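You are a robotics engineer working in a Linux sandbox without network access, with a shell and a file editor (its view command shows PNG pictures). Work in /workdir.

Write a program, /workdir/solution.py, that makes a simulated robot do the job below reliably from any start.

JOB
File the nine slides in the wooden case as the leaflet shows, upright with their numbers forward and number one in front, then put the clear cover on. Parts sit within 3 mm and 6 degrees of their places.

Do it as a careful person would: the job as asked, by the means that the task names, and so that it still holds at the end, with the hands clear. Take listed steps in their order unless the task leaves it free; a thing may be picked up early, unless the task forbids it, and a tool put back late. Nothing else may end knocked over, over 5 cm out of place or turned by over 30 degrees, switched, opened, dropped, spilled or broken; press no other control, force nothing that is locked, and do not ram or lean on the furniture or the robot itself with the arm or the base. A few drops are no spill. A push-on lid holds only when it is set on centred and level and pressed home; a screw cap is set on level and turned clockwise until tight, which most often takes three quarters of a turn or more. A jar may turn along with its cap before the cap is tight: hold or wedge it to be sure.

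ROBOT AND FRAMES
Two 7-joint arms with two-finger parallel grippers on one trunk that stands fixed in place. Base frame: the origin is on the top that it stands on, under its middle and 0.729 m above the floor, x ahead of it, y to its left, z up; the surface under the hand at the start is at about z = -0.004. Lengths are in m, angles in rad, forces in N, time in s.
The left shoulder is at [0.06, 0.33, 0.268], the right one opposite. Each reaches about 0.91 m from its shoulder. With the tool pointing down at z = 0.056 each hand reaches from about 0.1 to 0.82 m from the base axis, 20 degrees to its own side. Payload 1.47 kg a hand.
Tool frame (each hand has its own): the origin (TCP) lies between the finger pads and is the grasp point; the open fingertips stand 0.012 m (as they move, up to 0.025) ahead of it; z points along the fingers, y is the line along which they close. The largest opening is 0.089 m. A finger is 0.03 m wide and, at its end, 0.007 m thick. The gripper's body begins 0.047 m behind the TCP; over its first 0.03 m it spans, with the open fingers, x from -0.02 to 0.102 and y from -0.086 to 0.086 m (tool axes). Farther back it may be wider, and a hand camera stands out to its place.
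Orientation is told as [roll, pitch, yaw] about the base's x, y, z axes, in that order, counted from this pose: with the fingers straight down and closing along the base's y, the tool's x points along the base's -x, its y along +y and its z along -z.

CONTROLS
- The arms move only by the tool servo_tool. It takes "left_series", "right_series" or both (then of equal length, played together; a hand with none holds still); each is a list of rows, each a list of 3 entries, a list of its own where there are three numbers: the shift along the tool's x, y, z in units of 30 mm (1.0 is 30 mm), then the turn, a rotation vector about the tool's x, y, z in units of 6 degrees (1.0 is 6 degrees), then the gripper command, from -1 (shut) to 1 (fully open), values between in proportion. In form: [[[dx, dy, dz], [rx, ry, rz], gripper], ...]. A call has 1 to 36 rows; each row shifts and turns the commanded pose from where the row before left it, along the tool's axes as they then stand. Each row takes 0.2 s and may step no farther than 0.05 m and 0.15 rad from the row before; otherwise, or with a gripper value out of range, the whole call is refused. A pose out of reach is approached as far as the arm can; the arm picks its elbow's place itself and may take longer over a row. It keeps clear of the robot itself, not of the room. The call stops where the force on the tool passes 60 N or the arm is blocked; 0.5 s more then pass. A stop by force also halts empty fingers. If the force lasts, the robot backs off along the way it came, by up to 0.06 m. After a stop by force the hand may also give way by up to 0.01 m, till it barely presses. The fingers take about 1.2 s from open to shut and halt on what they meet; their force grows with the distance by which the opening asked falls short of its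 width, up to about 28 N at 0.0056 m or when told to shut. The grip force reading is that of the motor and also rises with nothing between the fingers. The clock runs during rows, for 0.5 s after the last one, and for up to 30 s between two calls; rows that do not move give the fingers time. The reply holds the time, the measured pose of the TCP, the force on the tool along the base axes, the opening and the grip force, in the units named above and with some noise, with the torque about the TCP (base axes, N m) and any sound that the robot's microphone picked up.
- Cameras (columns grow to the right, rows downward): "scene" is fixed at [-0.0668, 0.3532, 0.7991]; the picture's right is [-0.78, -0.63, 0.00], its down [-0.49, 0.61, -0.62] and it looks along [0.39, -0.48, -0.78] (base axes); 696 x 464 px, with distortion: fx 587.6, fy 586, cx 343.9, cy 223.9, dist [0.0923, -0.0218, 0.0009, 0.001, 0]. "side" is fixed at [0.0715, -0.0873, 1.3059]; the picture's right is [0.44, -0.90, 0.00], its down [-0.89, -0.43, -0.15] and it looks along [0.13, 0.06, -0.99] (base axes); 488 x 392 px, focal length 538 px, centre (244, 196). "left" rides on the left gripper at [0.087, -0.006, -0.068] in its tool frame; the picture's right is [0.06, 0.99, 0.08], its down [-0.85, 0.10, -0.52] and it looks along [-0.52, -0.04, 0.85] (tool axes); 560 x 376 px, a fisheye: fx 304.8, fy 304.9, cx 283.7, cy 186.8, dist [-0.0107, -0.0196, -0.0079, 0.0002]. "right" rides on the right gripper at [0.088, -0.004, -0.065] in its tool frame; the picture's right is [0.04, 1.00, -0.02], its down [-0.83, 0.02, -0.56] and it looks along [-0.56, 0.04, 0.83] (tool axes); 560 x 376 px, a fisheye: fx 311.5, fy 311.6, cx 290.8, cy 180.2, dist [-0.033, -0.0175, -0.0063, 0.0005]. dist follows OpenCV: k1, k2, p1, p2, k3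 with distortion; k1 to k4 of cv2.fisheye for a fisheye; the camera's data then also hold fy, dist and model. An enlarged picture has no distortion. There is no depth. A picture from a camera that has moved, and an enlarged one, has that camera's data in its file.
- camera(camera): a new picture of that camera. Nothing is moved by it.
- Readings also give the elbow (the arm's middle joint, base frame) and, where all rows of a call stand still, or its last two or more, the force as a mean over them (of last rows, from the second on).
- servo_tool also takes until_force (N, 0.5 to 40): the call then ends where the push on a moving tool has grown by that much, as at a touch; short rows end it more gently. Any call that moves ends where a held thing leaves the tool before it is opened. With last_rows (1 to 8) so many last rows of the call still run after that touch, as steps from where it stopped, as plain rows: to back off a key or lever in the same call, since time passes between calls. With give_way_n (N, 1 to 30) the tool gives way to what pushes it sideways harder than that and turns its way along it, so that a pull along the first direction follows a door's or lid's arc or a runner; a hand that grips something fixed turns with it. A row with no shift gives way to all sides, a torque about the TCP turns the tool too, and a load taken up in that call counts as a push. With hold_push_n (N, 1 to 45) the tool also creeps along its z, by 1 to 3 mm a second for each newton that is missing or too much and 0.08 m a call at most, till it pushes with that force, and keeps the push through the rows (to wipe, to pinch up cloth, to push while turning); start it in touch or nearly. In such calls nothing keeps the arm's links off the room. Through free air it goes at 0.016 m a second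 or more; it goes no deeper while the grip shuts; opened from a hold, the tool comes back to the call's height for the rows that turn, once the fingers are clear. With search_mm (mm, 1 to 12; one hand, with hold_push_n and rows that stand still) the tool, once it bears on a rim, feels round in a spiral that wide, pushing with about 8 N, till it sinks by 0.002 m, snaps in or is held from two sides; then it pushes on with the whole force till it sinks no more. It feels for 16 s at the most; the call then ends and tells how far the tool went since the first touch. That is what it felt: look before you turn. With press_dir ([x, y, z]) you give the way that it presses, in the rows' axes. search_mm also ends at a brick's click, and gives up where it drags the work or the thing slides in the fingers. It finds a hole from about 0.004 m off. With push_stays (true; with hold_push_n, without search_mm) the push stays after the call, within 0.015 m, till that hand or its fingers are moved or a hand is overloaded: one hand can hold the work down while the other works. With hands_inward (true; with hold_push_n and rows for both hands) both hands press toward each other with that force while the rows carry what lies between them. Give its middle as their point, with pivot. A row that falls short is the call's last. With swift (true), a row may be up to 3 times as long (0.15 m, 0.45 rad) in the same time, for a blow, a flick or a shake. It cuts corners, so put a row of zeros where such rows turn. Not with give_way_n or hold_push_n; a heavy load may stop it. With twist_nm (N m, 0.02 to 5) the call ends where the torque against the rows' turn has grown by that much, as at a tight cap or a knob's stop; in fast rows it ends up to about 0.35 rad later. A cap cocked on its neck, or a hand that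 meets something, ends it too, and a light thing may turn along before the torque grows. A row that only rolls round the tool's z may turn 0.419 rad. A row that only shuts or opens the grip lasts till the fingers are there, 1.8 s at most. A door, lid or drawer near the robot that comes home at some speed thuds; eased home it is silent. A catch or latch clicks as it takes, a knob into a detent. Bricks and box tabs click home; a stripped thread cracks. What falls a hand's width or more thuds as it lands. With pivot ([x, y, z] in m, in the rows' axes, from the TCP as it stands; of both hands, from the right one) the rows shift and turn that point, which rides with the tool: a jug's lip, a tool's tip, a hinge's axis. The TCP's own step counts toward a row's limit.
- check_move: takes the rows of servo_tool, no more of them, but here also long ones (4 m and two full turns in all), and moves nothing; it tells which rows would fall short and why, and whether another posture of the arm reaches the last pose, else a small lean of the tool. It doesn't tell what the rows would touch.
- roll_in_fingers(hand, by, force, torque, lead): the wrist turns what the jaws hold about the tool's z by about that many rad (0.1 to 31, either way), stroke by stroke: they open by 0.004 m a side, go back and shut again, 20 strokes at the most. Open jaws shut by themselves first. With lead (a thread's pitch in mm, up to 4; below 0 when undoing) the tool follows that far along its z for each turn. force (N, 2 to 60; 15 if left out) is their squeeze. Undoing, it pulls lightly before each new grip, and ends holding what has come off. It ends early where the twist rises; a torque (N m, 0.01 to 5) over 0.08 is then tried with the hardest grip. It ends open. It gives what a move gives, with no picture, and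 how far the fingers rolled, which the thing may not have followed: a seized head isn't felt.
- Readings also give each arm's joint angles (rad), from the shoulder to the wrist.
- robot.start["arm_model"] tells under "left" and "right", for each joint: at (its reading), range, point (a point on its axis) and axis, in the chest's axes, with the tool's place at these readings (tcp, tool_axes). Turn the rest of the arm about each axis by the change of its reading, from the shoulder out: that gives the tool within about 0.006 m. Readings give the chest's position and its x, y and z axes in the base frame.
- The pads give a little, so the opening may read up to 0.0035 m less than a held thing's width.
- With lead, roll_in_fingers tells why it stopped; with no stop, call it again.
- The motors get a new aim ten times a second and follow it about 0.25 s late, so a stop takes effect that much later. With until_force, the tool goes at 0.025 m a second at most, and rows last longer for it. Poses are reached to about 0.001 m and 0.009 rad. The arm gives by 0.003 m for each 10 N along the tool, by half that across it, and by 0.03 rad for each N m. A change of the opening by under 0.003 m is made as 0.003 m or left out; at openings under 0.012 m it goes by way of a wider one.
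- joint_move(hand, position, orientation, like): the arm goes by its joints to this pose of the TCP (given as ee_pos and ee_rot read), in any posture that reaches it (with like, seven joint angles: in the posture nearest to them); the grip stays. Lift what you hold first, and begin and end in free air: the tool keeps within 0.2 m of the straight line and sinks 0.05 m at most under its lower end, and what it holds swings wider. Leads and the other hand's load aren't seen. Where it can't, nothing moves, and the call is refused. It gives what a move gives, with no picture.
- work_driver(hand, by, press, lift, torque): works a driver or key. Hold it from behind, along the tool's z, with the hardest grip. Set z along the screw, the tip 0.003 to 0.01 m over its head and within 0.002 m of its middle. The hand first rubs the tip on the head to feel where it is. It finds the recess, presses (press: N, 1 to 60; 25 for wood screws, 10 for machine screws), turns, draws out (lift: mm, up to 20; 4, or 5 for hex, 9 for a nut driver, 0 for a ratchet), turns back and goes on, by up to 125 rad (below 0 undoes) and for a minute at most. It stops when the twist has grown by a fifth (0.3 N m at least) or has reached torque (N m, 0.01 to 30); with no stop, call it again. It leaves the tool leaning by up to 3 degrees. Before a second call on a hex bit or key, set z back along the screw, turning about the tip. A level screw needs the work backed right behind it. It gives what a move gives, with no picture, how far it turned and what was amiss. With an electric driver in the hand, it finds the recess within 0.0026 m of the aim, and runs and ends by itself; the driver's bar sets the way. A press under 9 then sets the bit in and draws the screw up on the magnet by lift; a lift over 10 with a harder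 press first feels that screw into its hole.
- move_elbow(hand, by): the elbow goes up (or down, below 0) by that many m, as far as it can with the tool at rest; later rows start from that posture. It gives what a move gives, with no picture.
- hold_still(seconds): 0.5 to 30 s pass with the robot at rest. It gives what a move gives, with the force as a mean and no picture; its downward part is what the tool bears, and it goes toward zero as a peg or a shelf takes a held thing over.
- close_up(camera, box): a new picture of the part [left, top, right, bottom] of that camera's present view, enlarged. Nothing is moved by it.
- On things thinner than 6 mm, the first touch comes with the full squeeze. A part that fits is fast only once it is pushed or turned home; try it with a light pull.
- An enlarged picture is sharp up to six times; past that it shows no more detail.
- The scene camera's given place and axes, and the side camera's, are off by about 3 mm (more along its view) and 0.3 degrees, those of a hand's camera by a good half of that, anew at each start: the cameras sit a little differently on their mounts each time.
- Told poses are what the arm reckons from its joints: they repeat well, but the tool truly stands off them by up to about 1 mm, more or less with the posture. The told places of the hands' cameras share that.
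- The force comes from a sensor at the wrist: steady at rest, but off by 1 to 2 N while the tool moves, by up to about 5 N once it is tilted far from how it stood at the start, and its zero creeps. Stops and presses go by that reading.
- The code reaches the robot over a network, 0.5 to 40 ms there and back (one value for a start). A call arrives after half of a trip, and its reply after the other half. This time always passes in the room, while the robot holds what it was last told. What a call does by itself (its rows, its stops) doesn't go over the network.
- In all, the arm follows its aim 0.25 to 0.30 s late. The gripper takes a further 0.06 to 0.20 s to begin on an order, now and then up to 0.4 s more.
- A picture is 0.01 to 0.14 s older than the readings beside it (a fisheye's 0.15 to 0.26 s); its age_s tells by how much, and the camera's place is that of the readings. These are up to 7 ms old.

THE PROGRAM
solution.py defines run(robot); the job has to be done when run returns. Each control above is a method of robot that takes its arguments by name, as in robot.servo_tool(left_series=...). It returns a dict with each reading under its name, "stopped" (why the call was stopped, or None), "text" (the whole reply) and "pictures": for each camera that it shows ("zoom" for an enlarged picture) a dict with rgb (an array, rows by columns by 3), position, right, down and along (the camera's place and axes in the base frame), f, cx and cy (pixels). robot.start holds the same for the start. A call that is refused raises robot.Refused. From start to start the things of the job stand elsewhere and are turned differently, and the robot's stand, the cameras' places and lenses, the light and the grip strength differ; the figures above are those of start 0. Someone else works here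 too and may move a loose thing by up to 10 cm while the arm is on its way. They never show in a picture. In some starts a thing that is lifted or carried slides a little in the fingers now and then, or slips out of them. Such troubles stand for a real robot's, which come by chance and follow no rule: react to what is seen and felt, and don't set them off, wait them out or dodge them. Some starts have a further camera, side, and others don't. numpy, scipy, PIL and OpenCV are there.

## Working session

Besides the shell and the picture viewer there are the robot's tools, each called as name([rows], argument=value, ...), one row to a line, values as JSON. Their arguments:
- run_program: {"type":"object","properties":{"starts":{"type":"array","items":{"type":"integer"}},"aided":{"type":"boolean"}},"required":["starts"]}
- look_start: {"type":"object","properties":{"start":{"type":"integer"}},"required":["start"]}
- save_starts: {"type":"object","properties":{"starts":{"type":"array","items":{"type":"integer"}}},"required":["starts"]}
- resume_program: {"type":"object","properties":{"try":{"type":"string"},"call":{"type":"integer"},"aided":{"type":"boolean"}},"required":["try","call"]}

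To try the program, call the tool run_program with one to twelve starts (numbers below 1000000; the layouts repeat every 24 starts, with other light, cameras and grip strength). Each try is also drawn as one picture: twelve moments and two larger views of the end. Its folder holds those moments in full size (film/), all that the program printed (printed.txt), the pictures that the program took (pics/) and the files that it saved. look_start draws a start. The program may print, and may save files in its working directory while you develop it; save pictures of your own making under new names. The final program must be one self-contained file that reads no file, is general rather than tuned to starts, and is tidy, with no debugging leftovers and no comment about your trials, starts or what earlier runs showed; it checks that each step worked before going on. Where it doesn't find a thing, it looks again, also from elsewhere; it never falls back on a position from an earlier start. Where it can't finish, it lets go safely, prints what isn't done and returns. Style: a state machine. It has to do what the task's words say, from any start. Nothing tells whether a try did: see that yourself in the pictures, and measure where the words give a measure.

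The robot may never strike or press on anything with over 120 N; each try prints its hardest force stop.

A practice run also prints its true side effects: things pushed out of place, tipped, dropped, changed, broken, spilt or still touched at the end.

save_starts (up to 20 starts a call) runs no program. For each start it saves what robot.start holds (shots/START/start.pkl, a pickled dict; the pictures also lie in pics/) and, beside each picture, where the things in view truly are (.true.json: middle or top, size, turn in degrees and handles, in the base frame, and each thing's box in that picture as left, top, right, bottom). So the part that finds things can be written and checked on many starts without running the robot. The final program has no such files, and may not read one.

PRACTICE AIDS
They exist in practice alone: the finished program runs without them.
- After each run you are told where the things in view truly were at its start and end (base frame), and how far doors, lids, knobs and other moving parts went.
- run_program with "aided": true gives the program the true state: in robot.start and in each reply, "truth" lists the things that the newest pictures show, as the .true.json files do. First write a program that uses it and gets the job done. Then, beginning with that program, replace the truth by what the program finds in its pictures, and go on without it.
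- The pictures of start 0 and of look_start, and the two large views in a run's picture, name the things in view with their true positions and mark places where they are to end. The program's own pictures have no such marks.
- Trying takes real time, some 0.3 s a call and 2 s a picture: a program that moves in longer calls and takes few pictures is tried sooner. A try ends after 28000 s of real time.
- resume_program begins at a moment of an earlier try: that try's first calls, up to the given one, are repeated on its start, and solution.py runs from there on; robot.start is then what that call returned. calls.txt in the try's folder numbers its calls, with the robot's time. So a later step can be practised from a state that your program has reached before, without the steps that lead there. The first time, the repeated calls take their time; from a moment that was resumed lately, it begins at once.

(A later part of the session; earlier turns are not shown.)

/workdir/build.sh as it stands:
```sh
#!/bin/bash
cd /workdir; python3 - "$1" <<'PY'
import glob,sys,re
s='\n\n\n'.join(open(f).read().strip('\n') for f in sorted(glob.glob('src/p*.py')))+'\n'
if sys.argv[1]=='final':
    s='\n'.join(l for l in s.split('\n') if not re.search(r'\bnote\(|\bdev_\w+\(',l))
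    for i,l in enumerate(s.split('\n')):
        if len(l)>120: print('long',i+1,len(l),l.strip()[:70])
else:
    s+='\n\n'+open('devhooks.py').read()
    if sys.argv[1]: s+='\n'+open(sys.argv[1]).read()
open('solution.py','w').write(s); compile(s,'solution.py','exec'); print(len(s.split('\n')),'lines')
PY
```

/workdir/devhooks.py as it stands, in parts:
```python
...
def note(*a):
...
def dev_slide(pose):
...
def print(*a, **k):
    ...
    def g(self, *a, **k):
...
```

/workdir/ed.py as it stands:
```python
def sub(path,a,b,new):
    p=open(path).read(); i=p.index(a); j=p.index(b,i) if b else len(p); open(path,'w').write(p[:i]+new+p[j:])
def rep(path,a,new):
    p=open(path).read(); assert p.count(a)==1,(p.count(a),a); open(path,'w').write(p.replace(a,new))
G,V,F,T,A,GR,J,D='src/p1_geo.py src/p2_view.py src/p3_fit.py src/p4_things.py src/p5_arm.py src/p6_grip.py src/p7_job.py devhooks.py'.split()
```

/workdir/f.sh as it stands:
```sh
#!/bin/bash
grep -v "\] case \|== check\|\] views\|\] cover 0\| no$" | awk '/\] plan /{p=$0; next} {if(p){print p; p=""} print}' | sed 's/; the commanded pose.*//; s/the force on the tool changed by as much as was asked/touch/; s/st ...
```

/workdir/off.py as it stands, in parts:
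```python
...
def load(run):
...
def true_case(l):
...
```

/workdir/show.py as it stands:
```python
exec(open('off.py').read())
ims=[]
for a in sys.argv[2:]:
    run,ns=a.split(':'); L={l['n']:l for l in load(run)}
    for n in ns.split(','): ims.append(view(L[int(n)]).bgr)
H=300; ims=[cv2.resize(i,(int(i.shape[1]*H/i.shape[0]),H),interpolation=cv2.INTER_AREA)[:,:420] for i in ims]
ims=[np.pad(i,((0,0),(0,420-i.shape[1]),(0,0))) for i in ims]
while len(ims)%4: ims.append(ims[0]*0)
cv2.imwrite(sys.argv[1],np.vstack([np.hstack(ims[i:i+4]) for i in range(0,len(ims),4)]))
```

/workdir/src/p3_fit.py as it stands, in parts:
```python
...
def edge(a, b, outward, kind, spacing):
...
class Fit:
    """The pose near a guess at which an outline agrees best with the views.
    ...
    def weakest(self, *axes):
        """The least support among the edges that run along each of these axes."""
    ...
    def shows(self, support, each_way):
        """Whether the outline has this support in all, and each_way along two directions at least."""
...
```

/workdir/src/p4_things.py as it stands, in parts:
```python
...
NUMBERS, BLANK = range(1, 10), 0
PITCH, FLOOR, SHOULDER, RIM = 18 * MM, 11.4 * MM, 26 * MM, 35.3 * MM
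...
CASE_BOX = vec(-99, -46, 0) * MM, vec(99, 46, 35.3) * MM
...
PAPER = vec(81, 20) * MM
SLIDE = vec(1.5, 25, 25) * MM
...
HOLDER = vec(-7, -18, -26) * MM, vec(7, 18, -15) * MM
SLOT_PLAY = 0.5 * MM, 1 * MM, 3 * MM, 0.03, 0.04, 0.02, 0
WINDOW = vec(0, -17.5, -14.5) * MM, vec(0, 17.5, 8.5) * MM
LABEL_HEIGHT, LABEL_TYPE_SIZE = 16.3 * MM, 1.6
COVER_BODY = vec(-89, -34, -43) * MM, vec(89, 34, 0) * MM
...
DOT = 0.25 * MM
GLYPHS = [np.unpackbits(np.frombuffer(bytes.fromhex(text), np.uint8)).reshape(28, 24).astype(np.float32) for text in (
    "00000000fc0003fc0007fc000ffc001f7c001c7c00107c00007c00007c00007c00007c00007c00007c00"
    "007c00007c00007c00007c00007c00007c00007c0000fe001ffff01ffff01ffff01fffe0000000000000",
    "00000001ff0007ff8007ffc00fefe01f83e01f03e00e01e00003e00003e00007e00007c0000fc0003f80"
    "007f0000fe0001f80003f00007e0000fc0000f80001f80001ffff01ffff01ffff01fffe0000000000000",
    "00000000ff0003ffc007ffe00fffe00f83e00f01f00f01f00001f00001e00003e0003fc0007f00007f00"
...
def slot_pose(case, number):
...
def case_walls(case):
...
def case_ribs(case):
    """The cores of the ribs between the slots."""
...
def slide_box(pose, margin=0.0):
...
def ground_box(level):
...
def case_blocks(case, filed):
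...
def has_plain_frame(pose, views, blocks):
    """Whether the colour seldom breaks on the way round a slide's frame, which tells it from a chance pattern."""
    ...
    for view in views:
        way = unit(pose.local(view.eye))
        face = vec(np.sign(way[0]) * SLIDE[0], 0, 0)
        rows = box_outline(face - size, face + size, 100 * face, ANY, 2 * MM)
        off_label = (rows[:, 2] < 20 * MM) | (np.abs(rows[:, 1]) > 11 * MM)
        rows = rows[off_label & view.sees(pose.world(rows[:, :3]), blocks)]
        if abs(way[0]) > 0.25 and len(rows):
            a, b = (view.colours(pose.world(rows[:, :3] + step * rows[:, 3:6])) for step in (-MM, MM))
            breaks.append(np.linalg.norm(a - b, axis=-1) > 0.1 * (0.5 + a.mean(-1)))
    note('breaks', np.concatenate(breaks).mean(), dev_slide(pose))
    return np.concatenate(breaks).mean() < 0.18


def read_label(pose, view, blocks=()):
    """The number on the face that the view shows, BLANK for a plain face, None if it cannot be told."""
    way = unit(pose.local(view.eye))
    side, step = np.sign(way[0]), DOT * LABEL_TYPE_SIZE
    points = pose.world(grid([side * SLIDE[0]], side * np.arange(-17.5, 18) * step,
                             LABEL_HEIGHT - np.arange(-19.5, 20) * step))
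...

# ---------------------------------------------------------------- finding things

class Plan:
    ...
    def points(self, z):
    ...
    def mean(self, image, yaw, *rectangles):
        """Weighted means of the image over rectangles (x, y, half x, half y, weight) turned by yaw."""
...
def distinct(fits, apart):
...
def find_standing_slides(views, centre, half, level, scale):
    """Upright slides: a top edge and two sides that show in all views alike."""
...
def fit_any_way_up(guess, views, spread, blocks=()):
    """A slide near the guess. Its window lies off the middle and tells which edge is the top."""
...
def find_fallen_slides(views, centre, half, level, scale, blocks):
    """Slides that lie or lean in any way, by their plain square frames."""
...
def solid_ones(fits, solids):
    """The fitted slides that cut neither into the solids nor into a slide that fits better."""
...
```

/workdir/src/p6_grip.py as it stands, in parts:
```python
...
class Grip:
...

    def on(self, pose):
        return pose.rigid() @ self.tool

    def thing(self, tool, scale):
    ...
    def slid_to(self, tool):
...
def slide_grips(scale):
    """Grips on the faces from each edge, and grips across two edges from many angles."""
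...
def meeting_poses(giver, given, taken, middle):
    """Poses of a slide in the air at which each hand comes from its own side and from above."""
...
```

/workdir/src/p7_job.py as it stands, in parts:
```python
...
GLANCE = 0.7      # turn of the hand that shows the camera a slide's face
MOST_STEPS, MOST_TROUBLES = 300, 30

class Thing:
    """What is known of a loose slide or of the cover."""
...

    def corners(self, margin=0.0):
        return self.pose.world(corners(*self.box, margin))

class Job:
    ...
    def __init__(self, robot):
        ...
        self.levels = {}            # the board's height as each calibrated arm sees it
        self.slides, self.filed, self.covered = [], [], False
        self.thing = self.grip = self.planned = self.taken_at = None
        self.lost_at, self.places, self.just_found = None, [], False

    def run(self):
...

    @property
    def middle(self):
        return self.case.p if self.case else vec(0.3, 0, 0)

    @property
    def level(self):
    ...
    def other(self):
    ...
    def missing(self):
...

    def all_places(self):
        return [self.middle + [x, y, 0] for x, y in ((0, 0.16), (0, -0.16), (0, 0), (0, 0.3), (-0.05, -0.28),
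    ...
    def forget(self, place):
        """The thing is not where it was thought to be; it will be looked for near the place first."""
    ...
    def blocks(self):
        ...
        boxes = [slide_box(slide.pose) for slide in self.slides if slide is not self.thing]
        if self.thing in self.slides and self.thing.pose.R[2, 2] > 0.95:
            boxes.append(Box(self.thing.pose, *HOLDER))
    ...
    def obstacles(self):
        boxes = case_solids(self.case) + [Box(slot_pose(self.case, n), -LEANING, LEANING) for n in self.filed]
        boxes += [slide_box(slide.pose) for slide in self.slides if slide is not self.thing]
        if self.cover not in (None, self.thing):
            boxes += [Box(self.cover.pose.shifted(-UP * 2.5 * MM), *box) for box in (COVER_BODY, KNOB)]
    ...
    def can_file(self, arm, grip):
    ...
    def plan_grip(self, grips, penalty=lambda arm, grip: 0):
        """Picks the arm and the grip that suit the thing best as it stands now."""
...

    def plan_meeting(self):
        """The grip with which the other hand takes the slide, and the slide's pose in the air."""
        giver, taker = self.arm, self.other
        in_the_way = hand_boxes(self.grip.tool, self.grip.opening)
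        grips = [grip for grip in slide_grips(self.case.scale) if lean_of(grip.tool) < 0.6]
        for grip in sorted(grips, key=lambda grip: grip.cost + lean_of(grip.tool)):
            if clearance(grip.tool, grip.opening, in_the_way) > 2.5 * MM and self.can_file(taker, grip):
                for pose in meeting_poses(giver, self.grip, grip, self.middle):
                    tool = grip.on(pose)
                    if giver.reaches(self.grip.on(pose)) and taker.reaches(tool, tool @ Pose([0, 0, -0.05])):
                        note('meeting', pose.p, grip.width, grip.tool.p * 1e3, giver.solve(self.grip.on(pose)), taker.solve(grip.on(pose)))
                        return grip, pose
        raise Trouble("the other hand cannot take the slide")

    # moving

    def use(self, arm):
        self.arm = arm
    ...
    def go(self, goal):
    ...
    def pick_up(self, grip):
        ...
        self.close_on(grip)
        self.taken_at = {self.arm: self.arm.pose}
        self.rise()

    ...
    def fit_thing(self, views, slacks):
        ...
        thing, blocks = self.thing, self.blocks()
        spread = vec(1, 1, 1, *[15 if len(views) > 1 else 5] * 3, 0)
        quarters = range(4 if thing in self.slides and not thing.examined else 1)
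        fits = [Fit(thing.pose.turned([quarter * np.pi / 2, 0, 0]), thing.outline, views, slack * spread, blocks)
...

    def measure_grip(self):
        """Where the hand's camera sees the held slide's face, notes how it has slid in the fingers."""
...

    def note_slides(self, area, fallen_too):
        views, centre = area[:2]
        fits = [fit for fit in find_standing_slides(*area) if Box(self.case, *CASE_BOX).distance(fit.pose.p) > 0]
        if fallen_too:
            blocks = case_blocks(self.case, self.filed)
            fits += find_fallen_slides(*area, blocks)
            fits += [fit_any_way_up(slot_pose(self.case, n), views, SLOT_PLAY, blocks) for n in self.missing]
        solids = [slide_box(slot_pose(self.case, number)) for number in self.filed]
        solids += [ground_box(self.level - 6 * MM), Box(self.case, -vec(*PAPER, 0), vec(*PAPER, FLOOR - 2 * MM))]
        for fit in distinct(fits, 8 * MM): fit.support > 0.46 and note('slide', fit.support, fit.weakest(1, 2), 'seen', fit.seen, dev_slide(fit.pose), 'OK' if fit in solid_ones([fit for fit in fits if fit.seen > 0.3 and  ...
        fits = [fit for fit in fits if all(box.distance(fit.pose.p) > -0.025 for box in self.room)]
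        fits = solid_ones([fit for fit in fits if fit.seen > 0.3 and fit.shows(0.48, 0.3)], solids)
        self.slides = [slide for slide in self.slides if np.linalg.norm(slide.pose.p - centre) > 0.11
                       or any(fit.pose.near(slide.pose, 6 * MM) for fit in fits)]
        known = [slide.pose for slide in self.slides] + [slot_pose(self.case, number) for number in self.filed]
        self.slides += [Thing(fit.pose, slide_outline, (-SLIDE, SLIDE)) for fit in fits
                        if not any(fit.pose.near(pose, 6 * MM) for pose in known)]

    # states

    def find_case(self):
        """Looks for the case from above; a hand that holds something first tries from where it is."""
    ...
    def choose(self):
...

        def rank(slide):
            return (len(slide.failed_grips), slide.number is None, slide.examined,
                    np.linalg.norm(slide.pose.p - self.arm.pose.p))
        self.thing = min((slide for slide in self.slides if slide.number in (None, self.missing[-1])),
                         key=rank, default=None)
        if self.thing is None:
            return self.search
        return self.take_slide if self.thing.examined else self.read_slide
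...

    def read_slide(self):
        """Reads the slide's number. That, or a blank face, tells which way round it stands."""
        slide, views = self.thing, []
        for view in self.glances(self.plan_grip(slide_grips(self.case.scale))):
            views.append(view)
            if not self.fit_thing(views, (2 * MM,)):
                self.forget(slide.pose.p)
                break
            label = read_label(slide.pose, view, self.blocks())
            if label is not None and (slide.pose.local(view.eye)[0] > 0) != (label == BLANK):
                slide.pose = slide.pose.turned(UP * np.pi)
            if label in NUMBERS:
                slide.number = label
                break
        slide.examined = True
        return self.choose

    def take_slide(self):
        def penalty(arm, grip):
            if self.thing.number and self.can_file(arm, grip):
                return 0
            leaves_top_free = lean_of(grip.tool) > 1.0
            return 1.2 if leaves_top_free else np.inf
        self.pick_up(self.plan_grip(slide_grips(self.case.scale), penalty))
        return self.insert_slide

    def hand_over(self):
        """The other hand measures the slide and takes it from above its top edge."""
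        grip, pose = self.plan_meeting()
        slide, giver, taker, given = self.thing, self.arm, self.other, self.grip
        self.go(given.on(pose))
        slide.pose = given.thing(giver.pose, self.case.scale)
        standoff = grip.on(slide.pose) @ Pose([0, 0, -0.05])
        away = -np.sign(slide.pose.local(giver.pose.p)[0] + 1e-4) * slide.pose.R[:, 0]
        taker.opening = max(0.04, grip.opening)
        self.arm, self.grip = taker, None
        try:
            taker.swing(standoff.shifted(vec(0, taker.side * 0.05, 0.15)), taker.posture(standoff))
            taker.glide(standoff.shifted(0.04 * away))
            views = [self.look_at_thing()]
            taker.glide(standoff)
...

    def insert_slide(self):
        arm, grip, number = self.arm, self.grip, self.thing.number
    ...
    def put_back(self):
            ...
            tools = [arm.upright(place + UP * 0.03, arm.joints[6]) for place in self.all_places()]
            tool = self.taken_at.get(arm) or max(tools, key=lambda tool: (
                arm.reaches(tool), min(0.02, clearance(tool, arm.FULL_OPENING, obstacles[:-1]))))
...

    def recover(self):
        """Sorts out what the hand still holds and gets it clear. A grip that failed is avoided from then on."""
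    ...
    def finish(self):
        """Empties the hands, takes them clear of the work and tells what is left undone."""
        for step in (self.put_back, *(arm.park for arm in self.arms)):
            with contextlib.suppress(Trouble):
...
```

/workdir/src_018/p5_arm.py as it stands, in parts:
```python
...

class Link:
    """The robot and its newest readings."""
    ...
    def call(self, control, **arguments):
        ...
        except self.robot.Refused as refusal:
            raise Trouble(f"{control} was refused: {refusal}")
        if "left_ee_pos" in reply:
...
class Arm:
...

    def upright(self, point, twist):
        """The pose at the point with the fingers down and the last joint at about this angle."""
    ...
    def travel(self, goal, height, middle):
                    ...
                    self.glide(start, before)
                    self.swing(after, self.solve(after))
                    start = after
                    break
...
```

```bash
cd /workdir && cat > e5.py <<'EOF'
from ed import *
# ---- refusals
rep(A,'''class Link:''','''class Refusal(Trouble):
    """The robot would not do it."""


class Link:''')
rep(A,'raise Trouble(f"{control} was refused','raise Refusal(f"{control} was refused')
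rep(A,'''                    self.swing(after, self.solve(after))
''','''                    self.unwind(after)
''')
rep(A,'''    def upright(self''','''    def unwind(self, goal):
        """Goes to the pose by the joints, by way of the parking place if the arm is too twisted for it."""
        try:
            self.swing(goal, self.posture(goal))
        except Refusal:
            self.park()
            self.swing(goal.shifted(0.1 * UP), self.posture(goal))

    def upright(self''')
# ---- hand-over
sub(J,"    def plan_meeting(","    # moving",'''    def plan_meeting(self):
        """The grip with which the other hand takes the slide, and the slide's pose in the air.
        Where it cannot get at the top edge, it takes a side edge and hands the slide back later."""
        giver, taker = self.arm, self.other
        in_the_way = hand_boxes(self.grip.tool, self.grip.opening)
        for grip in sorted(slide_grips(self.case.scale), key=lambda grip: grip.cost + 2 * lean_of(grip.tool)):
            if clearance(grip.tool, grip.opening, in_the_way) < 2.5 * MM:
                continue
            if self.can_file(taker, grip) or (grip.leaves_top_free and self.hand_overs < 3):
                for pose in meeting_poses(giver, self.grip, grip, self.middle):
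                    tool = grip.on(pose)
                    if giver.reaches(self.grip.on(pose)) and taker.reaches(tool, tool @ Pose([0, 0, -0.05])):
                        note('meeting', pose.p, grip.width, grip.tool.p * 1e3, giver.solve(self.grip.on(pose)), taker.solve(grip.on(pose)))
                        return grip, pose
        raise Trouble("the other hand cannot take the slide")

''')
rep(GR,'''    def on(self, pose):''','''    @property
    def leaves_top_free(self):
        return 1.0 < lean_of(self.tool) < 2.2

    def on(self, pose):''')
rep(J,'''        self.lost_at, self.places, self.just_found = None, [], False
''','''        self.lost_at, self.places, self.just_found, self.hand_overs = None, [], False, 0
''')
rep(J,"        self.taken_at = {self.arm: self.arm.pose}\n","        self.taken_at, self.hand_overs = {self.arm: self.arm.pose}, 0\n")
rep(J,"self.slides, self.filed, self.covered = [], [], False","self.slides, self.holders, self.filed, self.covered = [], [], [], False")
sub(J,"    def read_slide(","    def insert_slide(",'''    def read_slide(self):
        """Looks at the slide from close by until its number shows."""
        slide, views = self.thing, []
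        for view in self.glances(self.plan_grip(slide_grips(self.case.scale))):
            views.append(view)
            shown = self.fit_thing(views, (2 * MM,) if slide.upright else (2 * MM, 5 * MM))
            if shown:
                self.note_label(view, self.blocks())
            if slide.number:
                break
        if not slide.number and views and not (shown and has_plain_frame(slide.pose, views, self.blocks())):
            self.forget(slide.pose.p)
        elif slide.number:
            self.slides = [other for other in self.slides if other is slide or other.number != slide.number]
            if slide.upright and not self.on_case(slide):
                self.holders.append(Box(slide.pose.shifted(-UP * 2.5 * MM), *HOLDER))
        slide.examined = True
        return self.choose

    def take_slide(self):
        def penalty(arm, grip):
            if self.thing.number and self.can_file(arm, grip):
                return 0
            return 1.2 if grip.leaves_top_free else 2.4
        self.pick_up(self.plan_grip(slide_grips(self.case.scale), penalty))
        return self.insert_slide

    def hand_over(self):
        """The other hand measures the slide, reads it if need be, and takes it by another edge."""
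        grip, pose = self.plan_meeting()
        slide, giver, taker, given = self.thing, self.arm, self.other, self.grip
        self.go(given.on(pose))
        slide.pose = given.thing(giver.pose, self.case.scale)
        standoff = grip.on(slide.pose) @ Pose([0, 0, -0.05])
        away = -np.sign(slide.pose.local(giver.pose.p)[0] + 5 * MM) * slide.pose.R[:, 0]
        taker.opening = max(0.04, grip.opening)
        self.arm, self.grip = taker, None
        try:
            taker.swing(standoff.shifted(vec(0, taker.side * 0.05, 0.15)), taker.posture(standoff))
            taker.glide(standoff.shifted(0.04 * away))
            views = [self.look_at_thing()]
            taker.glide(standoff)
            if not self.fit_thing(views + [self.look_at_thing()], (3 * MM, 6 * MM, 10 * MM)):
                raise Trouble("the slide is not to be seen in the other hand")
            if slide.number is None and self.note_label(views[0]):
                grip, given = (one.slid_to(ABOUT_FACE @ one.tool) for one in (grip, given))
            slide.number = slide.number or self.missing[-1]
            self.close_on(grip)
        except Trouble:
            self.arm, self.grip = giver, given
            raise
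        self.taken_at, self.hand_overs = {}, self.hand_overs + 1
        giver.set_opening(given.opening)
        giver.back_off(0.05)
        return self.insert_slide

''')
rep(J,'''    def measure_grip(self):''','''    def note_label(self, view, blocks=()):
        """Reads the slide. Returns whether its number, or a blank face, shows it to be the other way round."""
        slide = self.thing
        label = read_label(slide.pose, view, blocks)
        other_way = label is not None and (slide.pose.local(view.eye)[0] > 0) != (label == BLANK)
        slide.pose, slide.number = slide.pose @ ABOUT_FACE if other_way else slide.pose, label or None
        return other_way

    def measure_grip(self):''')
rep(J,'''MOST_STEPS, MOST''','''ABOUT_FACE = Pose(np.zeros(3), turn_z(np.pi))
MOST_STEPS, MOST''')
rep(J,'''    def corners(self, margin=0.0):''','''    @property
    def upright(self):
        return self.pose.R[2, 2] > 0.95

    def corners(self, margin=0.0):''')
rep(J,"if self.thing in self.slides and self.thing.pose.R[2, 2] > 0.95:","if self.thing in self.slides and self.thing.upright:")
rep(J,'''    def all_places(self):''','''    def on_case(self, slide):
        """Whether the loose slide lies in or over the slots."""
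        over_slots = Box(self.case, -vec(*PAPER, 0), vec(*PAPER, 0.1))
        return over_slots.distance(slide_box(slide.pose).points(10 * MM)).min() < 5 * MM

    def all_places(self):''')
rep(J,"        boxes += [slide_box(slide.pose) for slide in self.slides if slide is not self.thing]\n","        boxes += self.holders + [slide_box(slide.pose) for slide in self.slides if slide is not self.thing]\n")
sub(J,"        def rank(slide):","        if self.thing is None:\n            return self.search",'''        def rank(slide):
            return (len(slide.failed_grips), not self.on_case(slide), slide.number is None, slide.examined,
                    np.linalg.norm(slide.pose.p - self.arm.pose.p))
        due = [slide for slide in self.slides if slide.number in (None, self.missing[-1]) or self.on_case(slide)]
        self.thing = min(due, key=rank, default=None)
''')
rep(J,"        spread = vec(1, 1, 1, *[15 if len(views) > 1 else 5] * 3, 0)\n","        spread = vec(1, 1, 1, *3 * [(15 if len(views) > 1 else 5) if thing.upright else 35], 0)\n")
sub(J,"    def note_slides(","    # states",'''    def note_slides(self, area, fallen_too):
        views, centre = area[:2]
        fits = [fit for fit in find_standing_slides(*area) if Box(self.case, *CASE_BOX).distance(fit.pose.p) > 0]
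        if fallen_too:
            blocks = case_blocks(self.case, self.filed)
            fallen = find_fallen_slides(*area, blocks)
            fallen += [fit_any_way_up(slot_pose(self.case, n), views, SLOT_PLAY, blocks) for n in self.missing]
            fits += [fit for fit in fallen if fit.support > 0.48 and has_plain_frame(fit.pose, views, blocks)]
        solids = case_ribs(self.case) + [slide_box(slot_pose(self.case, number)) for number in self.filed]
        solids += [ground_box(self.level - 6 * MM), Box(self.case, -vec(*PAPER, 0), vec(*PAPER, FLOOR - 2 * MM))]
        for fit in distinct(fits, 8 * MM): fit.support > 0.46 and note('slide', fit.support, fit.weakest(1, 2), 'seen', fit.seen, dev_slide(fit.pose), 'OK' if fit in solid_ones([fit for fit in fits if fit.seen > 0.3 and fit.shows(0.48, 0.3)], solids) else 'no')
        fits = [fit for fit in fits if all(box.distance(fit.pose.p) > -0.025 for box in self.room)]
        fits = solid_ones([fit for fit in fits if fit.seen > 0.3 and fit.shows(0.48, 0.3)], solids)
        self.slides = [slide for slide in self.slides if np.linalg.norm(slide.pose.p - centre) > 0.11
                       or any(fit.pose.near(slide.pose, 6 * MM) for fit in fits)
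                       or slide.number and Fit(slide.pose, slide_outline, views, SLOT_PLAY).support > 0.35]
        known = [slide.pose for slide in self.slides] + [slot_pose(self.case, number) for number in self.filed]
        self.slides += [Thing(fit.pose, slide_outline, (-SLIDE, SLIDE)) for fit in fits
                        if not any(fit.pose.near(pose, 6 * MM) for pose in known)]

''')
rep(J,'''    def recover(self):''','''    def set_down(self):
        """Lowers what the hand still holds until it touches something, and lets go."""
        if self.holding:
            self.arm.feel_to(self.arm.pose.at_height(self.level).p, force=3)
            self.let_go(self.grip)

    def recover(self):''')
rep(J,"for step in (self.put_back, *(arm.park","for step in (self.put_back, self.set_down, *(arm.park")
EOF
python3 e5.py && ./build.sh final; ./build.sh inject.py
```

```text
1759 lines
1890 lines
```

```bash
cd /workdir && python3 - <<'EOF'
from ed import *
rep(J,"self.taken_at, self.hand_overs = {self.arm: self.arm.pose}, 0","self.taken_at, self.hand_overs = self.arm.pose, 0")
rep(J,"self.taken_at, self.hand_overs = {}, self","self.taken_at, self.hand_overs = None, self")
rep(J,"self.taken_at.get(arm) or","self.taken_at or")
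EOF
cat > t12.py <<'EOF'
exec(open('off.py').read())
B=[]
note=lambda *a: a[0]=='breaks' and B.append(a[1])
dev_slide=lambda p:''
out=[]
for run in sorted(glob.glob('runs/018_*')):
    for l in load(run[5:]):
        if l['tag']!='read_slide': continue
        v=view(l); case=true_case(l); T={a:t for a,t in l['truth'].items() if a.endswith('lecture slide')}
        P={a:Pose(t['centre'],turn_z(np.radians(t['yaw']+90)),case.scale) for a,t in T.items()}
        a=min(P,key=lambda a:np.linalg.norm(v.project(P[a].p)-v.lens.size/2))
        if T[a]['tilt']>5: continue
        bl=[Box(P[a],*HOLDER)]+[slide_box(P[b]) for b in P if b!=a]
        f=Fit(P[a],slide_outline,[v],[.002,.002,.002,.01,.01,.02,0],bl); has_plain_frame(f.pose,[v],bl)
        out.append((B[-1],a.split()[0],run[5:],l['n'],read_label(f.pose,v,bl),P[a].local(v.eye)[0]<0))
print(len(out),np.percentile([o[0] for o in out],[50,90,95,99,100])); print(sorted(out,key=lambda o:-o[0])[:6])
from collections import Counter
print(Counter((o[4] if not o[4] else 'num',bool(o[5])) for o in out))
EOF
python3 t12.py; ./build.sh inject.py
```

```text
128 [0.02 0.06 0.07 0.09 0.13]
[(np.float64(0.12962962962962962), 'blue', '018_start37', 120, 0, np.False_), (np.float64(0.09259259259259259), 'yellow', '018_start35', 91, 2, np.True_), (np.float64(0.08928571428571429), 'yellow', '018_start25', 202, 2, np.True_), (np.float64(0.0784313725490196), 'orange', '018_start37', 140, 6, np.True_), (np.float64(0.0784313725490196), 'red', '018_start43', 97, 1, np.True_), (np.float64(0.07547169811320754), 'orange', '018_start33', 193, 6, np.True_)]
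Counter({('num', True): 92, (0, False): 34, (None, True): 2})
1890 lines
```

```bash
cd /workdir && cat >> t12.py <<'EOF'
print([o for o in out if o[4] is None])
EOF
python3 t12.py | tail -1; cat runs/01[78]_*/notes.txt | awk '/== /{s=$3} /\] label/ && s=="read_slide"{gsub(/\[/,"",$4); print $4}' | sort -n | head -12 | tr '\n' ' '
```

```text
[(np.float64(0.0), 'white', '018_start31', 81, None, np.True_), (np.float64(0.0), 'white', '018_start31', 84, None, np.True_)]
0.13 0.13 0.14 0.14 0.14 0.15 0.16 0.16 0.17 0.21 0.23 0.29 
```

```bash
cd /workdir && sed -n '/^\[7[6-9]\] == read/,/^\[86\]/p' runs/018_start31/notes.txt | head -14 | ./f.sh; python3 show.py v/a.png 018_start31:81,84; cat runs/01[78]_*/notes.txt | awk '/== /{s=$3} /\] label/ && s=="read_slide"{gsub(/\[/,"",$4); if($4>0.3) print $4}' | sort -n | head -12 | tr '\n' ' '
```

```text
[76] == read_slide t=111 right
[76] plan right 0.732 room 0.932 111.844 w 0.003 [ 0. 0. 42.61] lean 0.036 yaw -2.953
[81] fit [0.1] 0.068 seen 0.776 white(4.5 113.7 -1.9 | 92.5) tilt 2/0
[81] == read_slide t=122 right
[81] plan right 0.552 room 2.696 46.675 w 0.003 [ 0. 0. 42.61] lean 0.033 yaw -2.995
[84] fit [0.12] 0.06 seen 0.77 pink(-50.9 128.0 -0.2 | 98.4) tilt 178/0
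[84] == read_slide t=125 right
[84] plan right 0.028 room 33.419 8.183 w 0.003 [ 0. 0. 30.61] lean 0.004 yaw -1.555
[87] fit [0.75] 0.721 seen 0.73 pink(-0.1 0.4 0.4 | -179.6)
[87] label 8 [0.94 0.82]
[87] == read_slide t=128 right
[87] plan right -0.047 room 9.583 104.145 w 0.003 [ 0. 0. 30.61] lean 0.002 yaw -1.466
[90] fit [0.88] 0.865 seen 0.736 red(0.3 0.3 0.1 | 180.0)
0.31 0.78 0.8 0.83 0.84 0.86 0.86 0.88 0.88 0.88 0.89 0.89 
```

View /workdir/v/a.png

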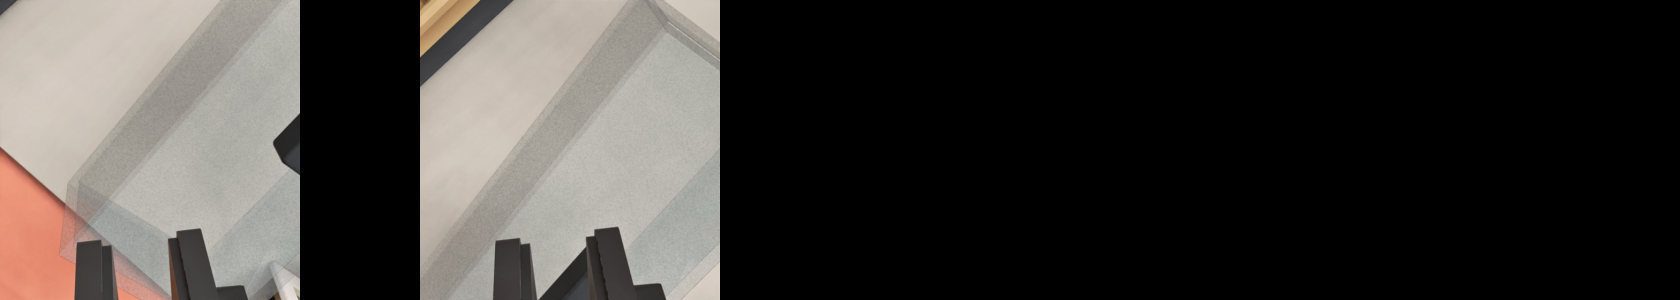

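```bash
cd /workdir && python3 - <<'EOF'
import glob,re
N='red yellow blue white green orange black pink teal'.split(); out=[]
for f in sorted(glob.glob('runs/01[3-9]_*/notes.txt')):
    L=open(f).read().split('\n'); s=''
    for i,l in enumerate(L):
        if '== ' in l: s=l.split()[2]
        m=re.match(r'\[(\d+)\] label (\d) \[\s*([\d.]+)\s+([\d.]+)',l)
        if m:
            nm=re.search(r'([a-z]+)\(',L[i-1]); t=N.index(nm.group(1))+1 if nm and nm.group(1) in N else None
            out.append((float(m[3]),round(float(m[3])-float(m[4]),2),int(m[2]),t,s,f[5:16],m[1]))
print(len(out)); 
for o in sorted(o for o in out if 0.4<o[0]<0.86): print(o)
print('wrong',[o for o in out if o[0]>0.6 and o[2]!=o[3]]); print('margin',sorted((o for o in out if o[0]>0.8),key=lambda o:o[1])[:5])
EOF
```

```text
659
(0.42, 0.05, 2, 2, 'read_slide', '019_start32', '846')
(0.42, 0.15, 4, 6, 'read_slide', '019_start32', '1259')
(0.46, 0.06, 7, 7, 'read_slide', '019_start33', '395')
(0.5, 0.13, 1, 6, 'read_slide', '019_start32', '789')
(0.63, 0.06, 1, 1, 'read_slide', '015_start3/', '213')
(0.78, 0.1, 8, 8, 'read_slide', '017_start17', '127')
(0.8, 0.08, 6, 6, 'hand_over', '019_start32', '555')
(0.8, 0.17, 7, 7, 'read_slide', '017_start17', '124')
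(0.83, 0.05, 5, 5, 'read_slide', '017_start10', '128')
(0.83, 0.17, 7, 7, 'read_slide', '019_start33', '331')
(0.84, 0.06, 5, 5, 'read_slide', '019_start10', '128')
(0.84, 0.35, 1, 1, 'read_slide', '018_start25', '153')
(0.85, 0.32, 1, 1, 'read_slide', '019_start21', '153')
(0.85, 0.35, 1, 1, 'read_slide', '019_start25', '126')
wrong [(0.91, 0.13, 6, 7, 'check_slide', '017_start5/', '238'), (0.91, 0.08, 5, 6, 'check_slide', '017_start5/', '267'), (0.9, 0.22, 2, 3, 'check_slide', '017_start5/', '363'), (0.95, 0.15, 9, 5, 'check_slide', '018_start37', '115'), (0.94, 0.14, 6, 7, 'check_slide', '018_start37', '241'), (0.92, 0.35, 4, 5, 'check_slide', '018_start37', '305'), (0.95, 0.32, 1, 2, 'check_slide', '018_start37', '401')]
margin [(0.87, 0.03, 5, 5, 'check_slide', '018_start43', '270'), (0.9, 0.04, 5, 5, 'check_slide', '017_start0/', '253'), (0.9, 0.04, 5, 5, 'check_slide', '017_start10', '264'), (0.9, 0.05, 5, 5, 'check_slide', '016_start2/', '313'), (0.91, 0.05, 5, 5, 'check_slide', '016_start4/', '361')]
```

```bash
cd /workdir && cat > t13.py <<'EOF'
exec(open('off.py').read())
note=lambda *a:0
N='red yellow blue white green orange black pink teal'.split(); out=[]
for run in sorted(glob.glob('runs/01[678]_*')):
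    for l in load(run[5:]):
        if l['tag'] not in('read_slide','check_slide'): continue
        v=view(l); case=true_case(l); T={a:t for a,t in l['truth'].items() if a.endswith('lecture slide')}
        P={a:Pose(t['centre'],turn_z(np.radians(t['yaw']+90)),case.scale) for a,t in T.items()}
        a=min(P,key=lambda a:np.linalg.norm(v.project(P[a].p)-v.lens.size/2))
        if T[a]['tilt']>5 or P[a].local(v.eye)[0]>0 or T[a]['n']!=l['n']: continue
        bl=[slide_box(P[b]) for b in P if b!=a]+case_walls(case)+([Box(P[a],*HOLDER)] if l['tag']=='read_slide' else [])
        f=Fit(P[a],slide_outline,[v],[.001,.002,.002,.01,.01,.02,0],bl)
        if f.support<0.45: continue
        step=0.1*MM
        pts=f.pose.world(grid([-SLIDE[0]],-np.arange(-89.5,90)*step,LABEL_HEIGHT-np.arange(-89.5,90)*step))
        out.append((N.index(a.split()[0])+1,np.ascontiguousarray(v.colours(pts).mean(-1).T),run[5:],l['n'],l['tag']))
pickle.dump(out,open('m6.pkl','wb')); print(len(out))
EOF
python3 t13.py; cat > t14.py <<'EOF'
exec(open('off.py').read())
D=pickle.load(open('m6.pkl','rb'))
def sc(patch,sx,sy,k,blur):
    M=np.array([[sx*2.5/k,0,0],[0,sy*2.5/k,0]]); w,h=36*k,40*k; M[:,2]=89.5-M[:,:2]@[(w-1)/2,(h-1)/2]
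    p=cv2.warpAffine(patch,M,(w,h),flags=cv2.INTER_LINEAR|cv2.WARP_INVERSE_MAP)
    return np.array([cv2.matchTemplate(-p,cv2.GaussianBlur(cv2.resize(g,None,fx=k,fy=k),(0,0),blur*k),cv2.TM_CCOEFF_NORMED).max() for g in GLYPHS])
for sx,sy,k,blur in ((1.6,1.6,1,.9),(1.6,1.6,3,.9),(1.6,1.6,3,.4),(1.55,1.55,3,.4),(1.65,1.65,3,.4),(1.65,1.6,3,.4),(1.6,1.55,3,.4),(1.55,1.6,3,.4)):
    S=[]
    for t,p,*r in D:
        s=sc(p,sx,sy,k,blur); S.append((s[t-1],s[t-1]-np.delete(s,t-1).max()))
    S=np.array(S); print(sx,sy,k,blur,'score',np.sort(S[:,0])[:5],np.median(S[:,0]).round(3),'margin',np.sort(S[:,1])[:8].round(3)*100)
EOF
python3 t14.py
```

```text
377
1.6 1.6 1 0.9 score [0.   0.3  0.35 0.41 0.59] 0.945 margin [-26.  -19.9 -16.9   0.    1.4   2.1   2.1   3.4]
1.6 1.6 3 0.9 score [0.   0.3  0.36 0.43 0.58] 0.961 margin [-26.5 -20.  -16.5   0.    0.6   2.3   3.2   4.8]
1.6 1.6 3 0.4 score [0.   0.28 0.34 0.42 0.56] 0.955 margin [-26.2 -19.4 -15.5  -0.2   0.    3.4   4.2   5.4]
1.55 1.55 3 0.4 score [0.   0.28 0.34 0.42 0.55] 0.964 margin [-26.3 -20.1 -15.7  -0.2   0.    4.5   5.    5.4]
1.65 1.65 3 0.4 score [0.   0.3  0.34 0.41 0.56] 0.924 margin [-25.5 -19.7 -15.5   0.    0.4   1.3   1.8   2.3]
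1.65 1.6 3 0.4 score [0.   0.29 0.34 0.42 0.56] 0.947 margin [-25.8 -19.1 -16.3  -0.4   0.    3.2   3.7   4.7]
1.6 1.55 3 0.4 score [0.   0.29 0.35 0.42 0.55] 0.964 margin [-26.1 -19.8 -16.2  -0.5   0.    4.1   5.    5.7]
1.55 1.6 3 0.4 score [0.   0.28 0.33 0.42 0.56] 0.957 margin [-26.4 -20.4 -14.9   0.    0.1   3.7   4.6   6.2]
```

```bash
cd /workdir && cat > t15.py <<'EOF'
exec(open('t14.py').read().split('for sx,sy')[0])
for sx,sy,k,blur in ((1.6,1.6,1,.9),(1.56,1.56,2,.5),(1.56,1.56,3,.4),(1.52,1.52,3,.4),(1.56,1.56,3,.2)):
    S=[]
    for t,p,*r in D:
        s=sc(p,sx,sy,k,blur); S.append((s[t-1],s[t-1]-np.delete(s,t-1).max(),t))
    S=np.array(S); g=S[S[:,0]>0.8]; o=np.argsort(g[:,1])[:10]; print(sx,k,blur,np.sort(S[:,0])[4:12],(g[o,1]*100).round(1),g[o,2], 'five',np.median(S[S[:,2]==5],0))
o=np.argsort(S[:,0])[:10]; print([D[i][2:] for i in o])
cv2.imwrite('v/a.png',np.hstack([cv2.resize(D[i][1],(120,120))*255 for i in o]))
EOF
python3 t15.py
```

```text
1.6 1 0.9 [0.59 0.59 0.6  0.68 0.68 0.69 0.7  0.72] [2.1 4.7 4.9 5.  5.6 5.8 6.  6.9 7.  7.1] [5. 5. 5. 5. 5. 5. 5. 5. 5. 5.] five [0.92 0.09 5.  ]
1.56 2 0.5 [0.56 0.63 0.66 0.69 0.69 0.7  0.71 0.72] [ 7.9  8.1  9.6  9.7  9.7 10.2 10.5 10.6 10.8 10.9] [8. 5. 5. 5. 5. 5. 8. 5. 5. 5.] five [0.96 0.13 5.  ]
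1.56 3 0.4 [0.55 0.63 0.66 0.68 0.69 0.69 0.7  0.71] [ 7.4  8.2 10.  10.  10.1 10.2 10.6 10.7 11.  11.1] [8. 5. 5. 5. 5. 5. 8. 5. 5. 5.] five [0.96 0.13 5.  ]
1.52 3 0.4 [0.54 0.66 0.69 0.7  0.71 0.71 0.72 0.72] [ 7.4 10.1 10.9 11.1 11.8 12.1 12.3 12.3 12.4 12.5] [8. 6. 5. 6. 6. 6. 6. 6. 6. 6.] five [0.95 0.16 5.  ]
1.56 3 0.2 [0.54 0.62 0.65 0.67 0.68 0.68 0.69 0.69] [ 7.1  8.1  9.8 10.  10.  10.1 10.5 11.1 11.3 11.3] [8. 5. 5. 5. 5. 5. 5. 5. 5. 5.] five [0.94 0.13 5.  ]
[('018_start31', 81, 'read_slide'), ('018_start42', 366, 'check_slide'), ('016_start2', 470, 'check_slide'), ('017_start14', 121, 'check_slide'), ('018_start47', 382, 'check_slide'), ('018_start35', 301, 'check_slide'), ('017_start2', 422, 'check_slide'), ('016_start3', 423, 'check_slide'), ('018_start37', 210, 'check_slide'), ('018_start37', 179, 'check_slide')][ WARN:0@9.764] global loadsave.cpp:1063 imwrite_ Unsupported depth image for selected encoder is fallbacked to CV_8U.
```

View /workdir/v/a.png

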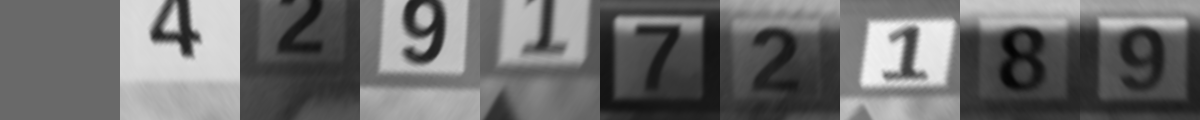

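```bash
cd /workdir && cat > t15.py <<'EOF'
exec(open('off.py').read())
D=pickle.load(open('m6.pkl','rb'))
def sc(patch,s,k,blur,c,W,H):
    M=np.array([[s*2.5/k,0,0],[0,s*2.5/k,0]]); w,h=W*k,H*k; M[:,2]=89.5-M[:,:2]@[(w-1)/2,(h-1)/2]
    p=cv2.warpAffine(patch,M,(w,h),flags=cv2.INTER_LINEAR|cv2.WARP_INVERSE_MAP,borderMode=cv2.BORDER_REPLICATE)
    ink=1-(p+0.05)/(ndimage.grey_closing(p,c*k+1)+0.05)
    return np.array([cv2.matchTemplate(ink,cv2.GaussianBlur(cv2.resize(g,None,fx=k,fy=k),(0,0),blur*k),cv2.TM_CCOEFF_NORMED).max() for g in GLYPHS]),ink[h//2-12*k:h//2+12*k,w//2-10*k:w//2+10*k].std()
for a in ((1.54,2,.5,9,36,46),(1.54,2,.7,9,36,46),(1.54,2,.7,13,36,46),(1.54,2,.7,18,36,46)):
    S=[]
    for t,p,*r in D:
        s,sd=sc(p,*a); S.append((s[t-1],s[t-1]-np.delete(s,t-1).max(),t,sd))
    S=np.array(S); g=S[S[:,0]>0.7]; o=np.argsort(g[:,1])[:8]; print(a,np.sort(S[:,0])[:12],(g[o,1]*100).round(1),g[o,2], 'five',np.median(S[S[:,2]==5],0),np.sort(S[:,3])[:6])
EOF
python3 t15.py
```

```text
(1.54, 2, 0.5, 9, 36, 46) [0.16 0.32 0.38 0.44 0.56 0.75 0.75 0.77 0.78 0.84 0.84 0.87] [ 8.2  8.9 10.4 10.6 10.7 11.2 11.3 11.5] [2. 5. 6. 5. 8. 5. 8. 6.] five [0.97 0.15 5.   0.27] [0.   0.11 0.15 0.16 0.16 0.17]
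(1.54, 2, 0.7, 9, 36, 46) [0.16 0.33 0.39 0.44 0.56 0.76 0.77 0.78 0.79 0.85 0.86 0.87] [ 8.4  8.8 10.  10.6 10.6 11.1 11.2 11.2] [2. 5. 6. 5. 8. 5. 8. 6.] five [0.97 0.15 5.   0.27] [0.   0.11 0.15 0.16 0.16 0.17]
(1.54, 2, 0.7, 13, 36, 46) [0.07 0.31 0.39 0.44 0.56 0.75 0.77 0.78 0.8  0.86 0.87 0.87] [ 9.   9.3  9.7 10.8 11.  11.1 11.4 11.5] [5. 2. 6. 5. 8. 6. 6. 3.] five [0.97 0.15 5.   0.27] [0.   0.11 0.15 0.16 0.16 0.16]
(1.54, 2, 0.7, 18, 36, 46) [0.07 0.33 0.39 0.44 0.54 0.72 0.76 0.77 0.8  0.86 0.87 0.87] [ 9.5  9.5  9.5 10.1 10.8 10.9 11.2 11.4] [2. 6. 5. 8. 9. 1. 3. 6.] five [0.97 0.15 5.   0.27] [0.   0.12 0.15 0.16 0.16 0.17]
```

```bash
cd /workdir && python3 - <<'EOF'
from ed import *
rep(T,"16.3 * MM, 1.6","16.3 * MM, 1.54")
sub(T,"    way = unit(pose.local(view.eye))\n    side, step","# ---------------------------------------------------------------- finding",'''    way = unit(pose.local(view.eye))
    if abs(way[0]) < 0.15:
        return None
    side, step, middle = np.sign(way[0]), DOT * LABEL_TYPE_SIZE / 2, np.s_[16:-16, 22:-22]
    points = pose.world(grid([side * SLIDE[0]], side * np.arange(-35.5, 36) * step,
                             LABEL_HEIGHT - np.arange(-45.5, 46) * step))
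    light = view.colours(points).mean(-1) + 0.05
    ink = 1 - light / ndimage.grey_closing(light, 27)
    if ink[middle].std() < 0.07:
        return BLANK if view.sees(points[middle], blocks).mean() > 0.8 else None
    types = [cv2.GaussianBlur(cv2.resize(glyph.T, None, fx=2, fy=2), (0, 0), 1.3) for glyph in GLYPHS]
    scores = [cv2.matchTemplate(ink, digit, cv2.TM_CCOEFF_NORMED).max() for digit in types]
    note('label', int(np.argmax(scores)) + 1, np.sort(scores)[:-3:-1])
    return int(np.argmax(scores)) + 1 if max(scores) > 0.75 else None


''')
EOF
python3 - <<'EOF'
s=open('/workdir/t12.py').read()
s=s.replace("B=[]","B=[]; SD=[]\nsrc=open('src/p4_things.py').read(); exec(src[src.index('def read_label'):src.index('# ---------------------------------------------------------------- finding')].replace('    if ink[middle]','    SD.append((ink[middle].std(),side))\\n    if ink[middle]'))").replace("runs/018_*","runs/01[678]_*")
s+="\nSD=np.array(SD); print(np.sort(SD[SD[:,1]>0,0])[-10:]*100,np.sort(SD[SD[:,1]<0,0])[:10]*100)"
exec(s)
EOF
```

```text
294 [0.02 0.06 0.07 0.12 0.16]
[(np.float64(0.15625), 'white', '017_start2', 383, 4, np.True_), (np.float64(0.12962962962962962), 'blue', '018_start37', 120, 0, np.False_), (np.float64(0.125), 'orange', '017_start2', 386, 6, np.True_), (np.float64(0.12244897959183673), 'yellow', '017_start2', 389, 0, np.False_), (np.float64(0.09259259259259259), 'yellow', '018_start35', 91, 2, np.True_), (np.float64(0.08928571428571429), 'yellow', '018_start25', 202, 2, np.True_)]
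Counter({('num', True): 203, (0, False): 87, (None, False): 2, (None, True): 2})
[(np.float64(0.0), 'red', '016_start3', 355, None, np.False_), (np.float64(0.07317073170731707), 'pink', '017_start20', 132, None, np.False_), (np.float64(0.0), 'white', '018_start31', 81, None, np.True_), (np.float64(0.0), 'white', '018_start31', 84, None, np.True_)]
[2.24 2.38 2.44 2.45 2.45 2.49 2.76 3.22 3.51 4.88] [ 0.    0.62 11.18 21.13 21.27 21.95 22.63 22.82 22.98 23.29]
```

```bash
cd /workdir && ./build.sh inject.py
```

```text
1891 lines
```

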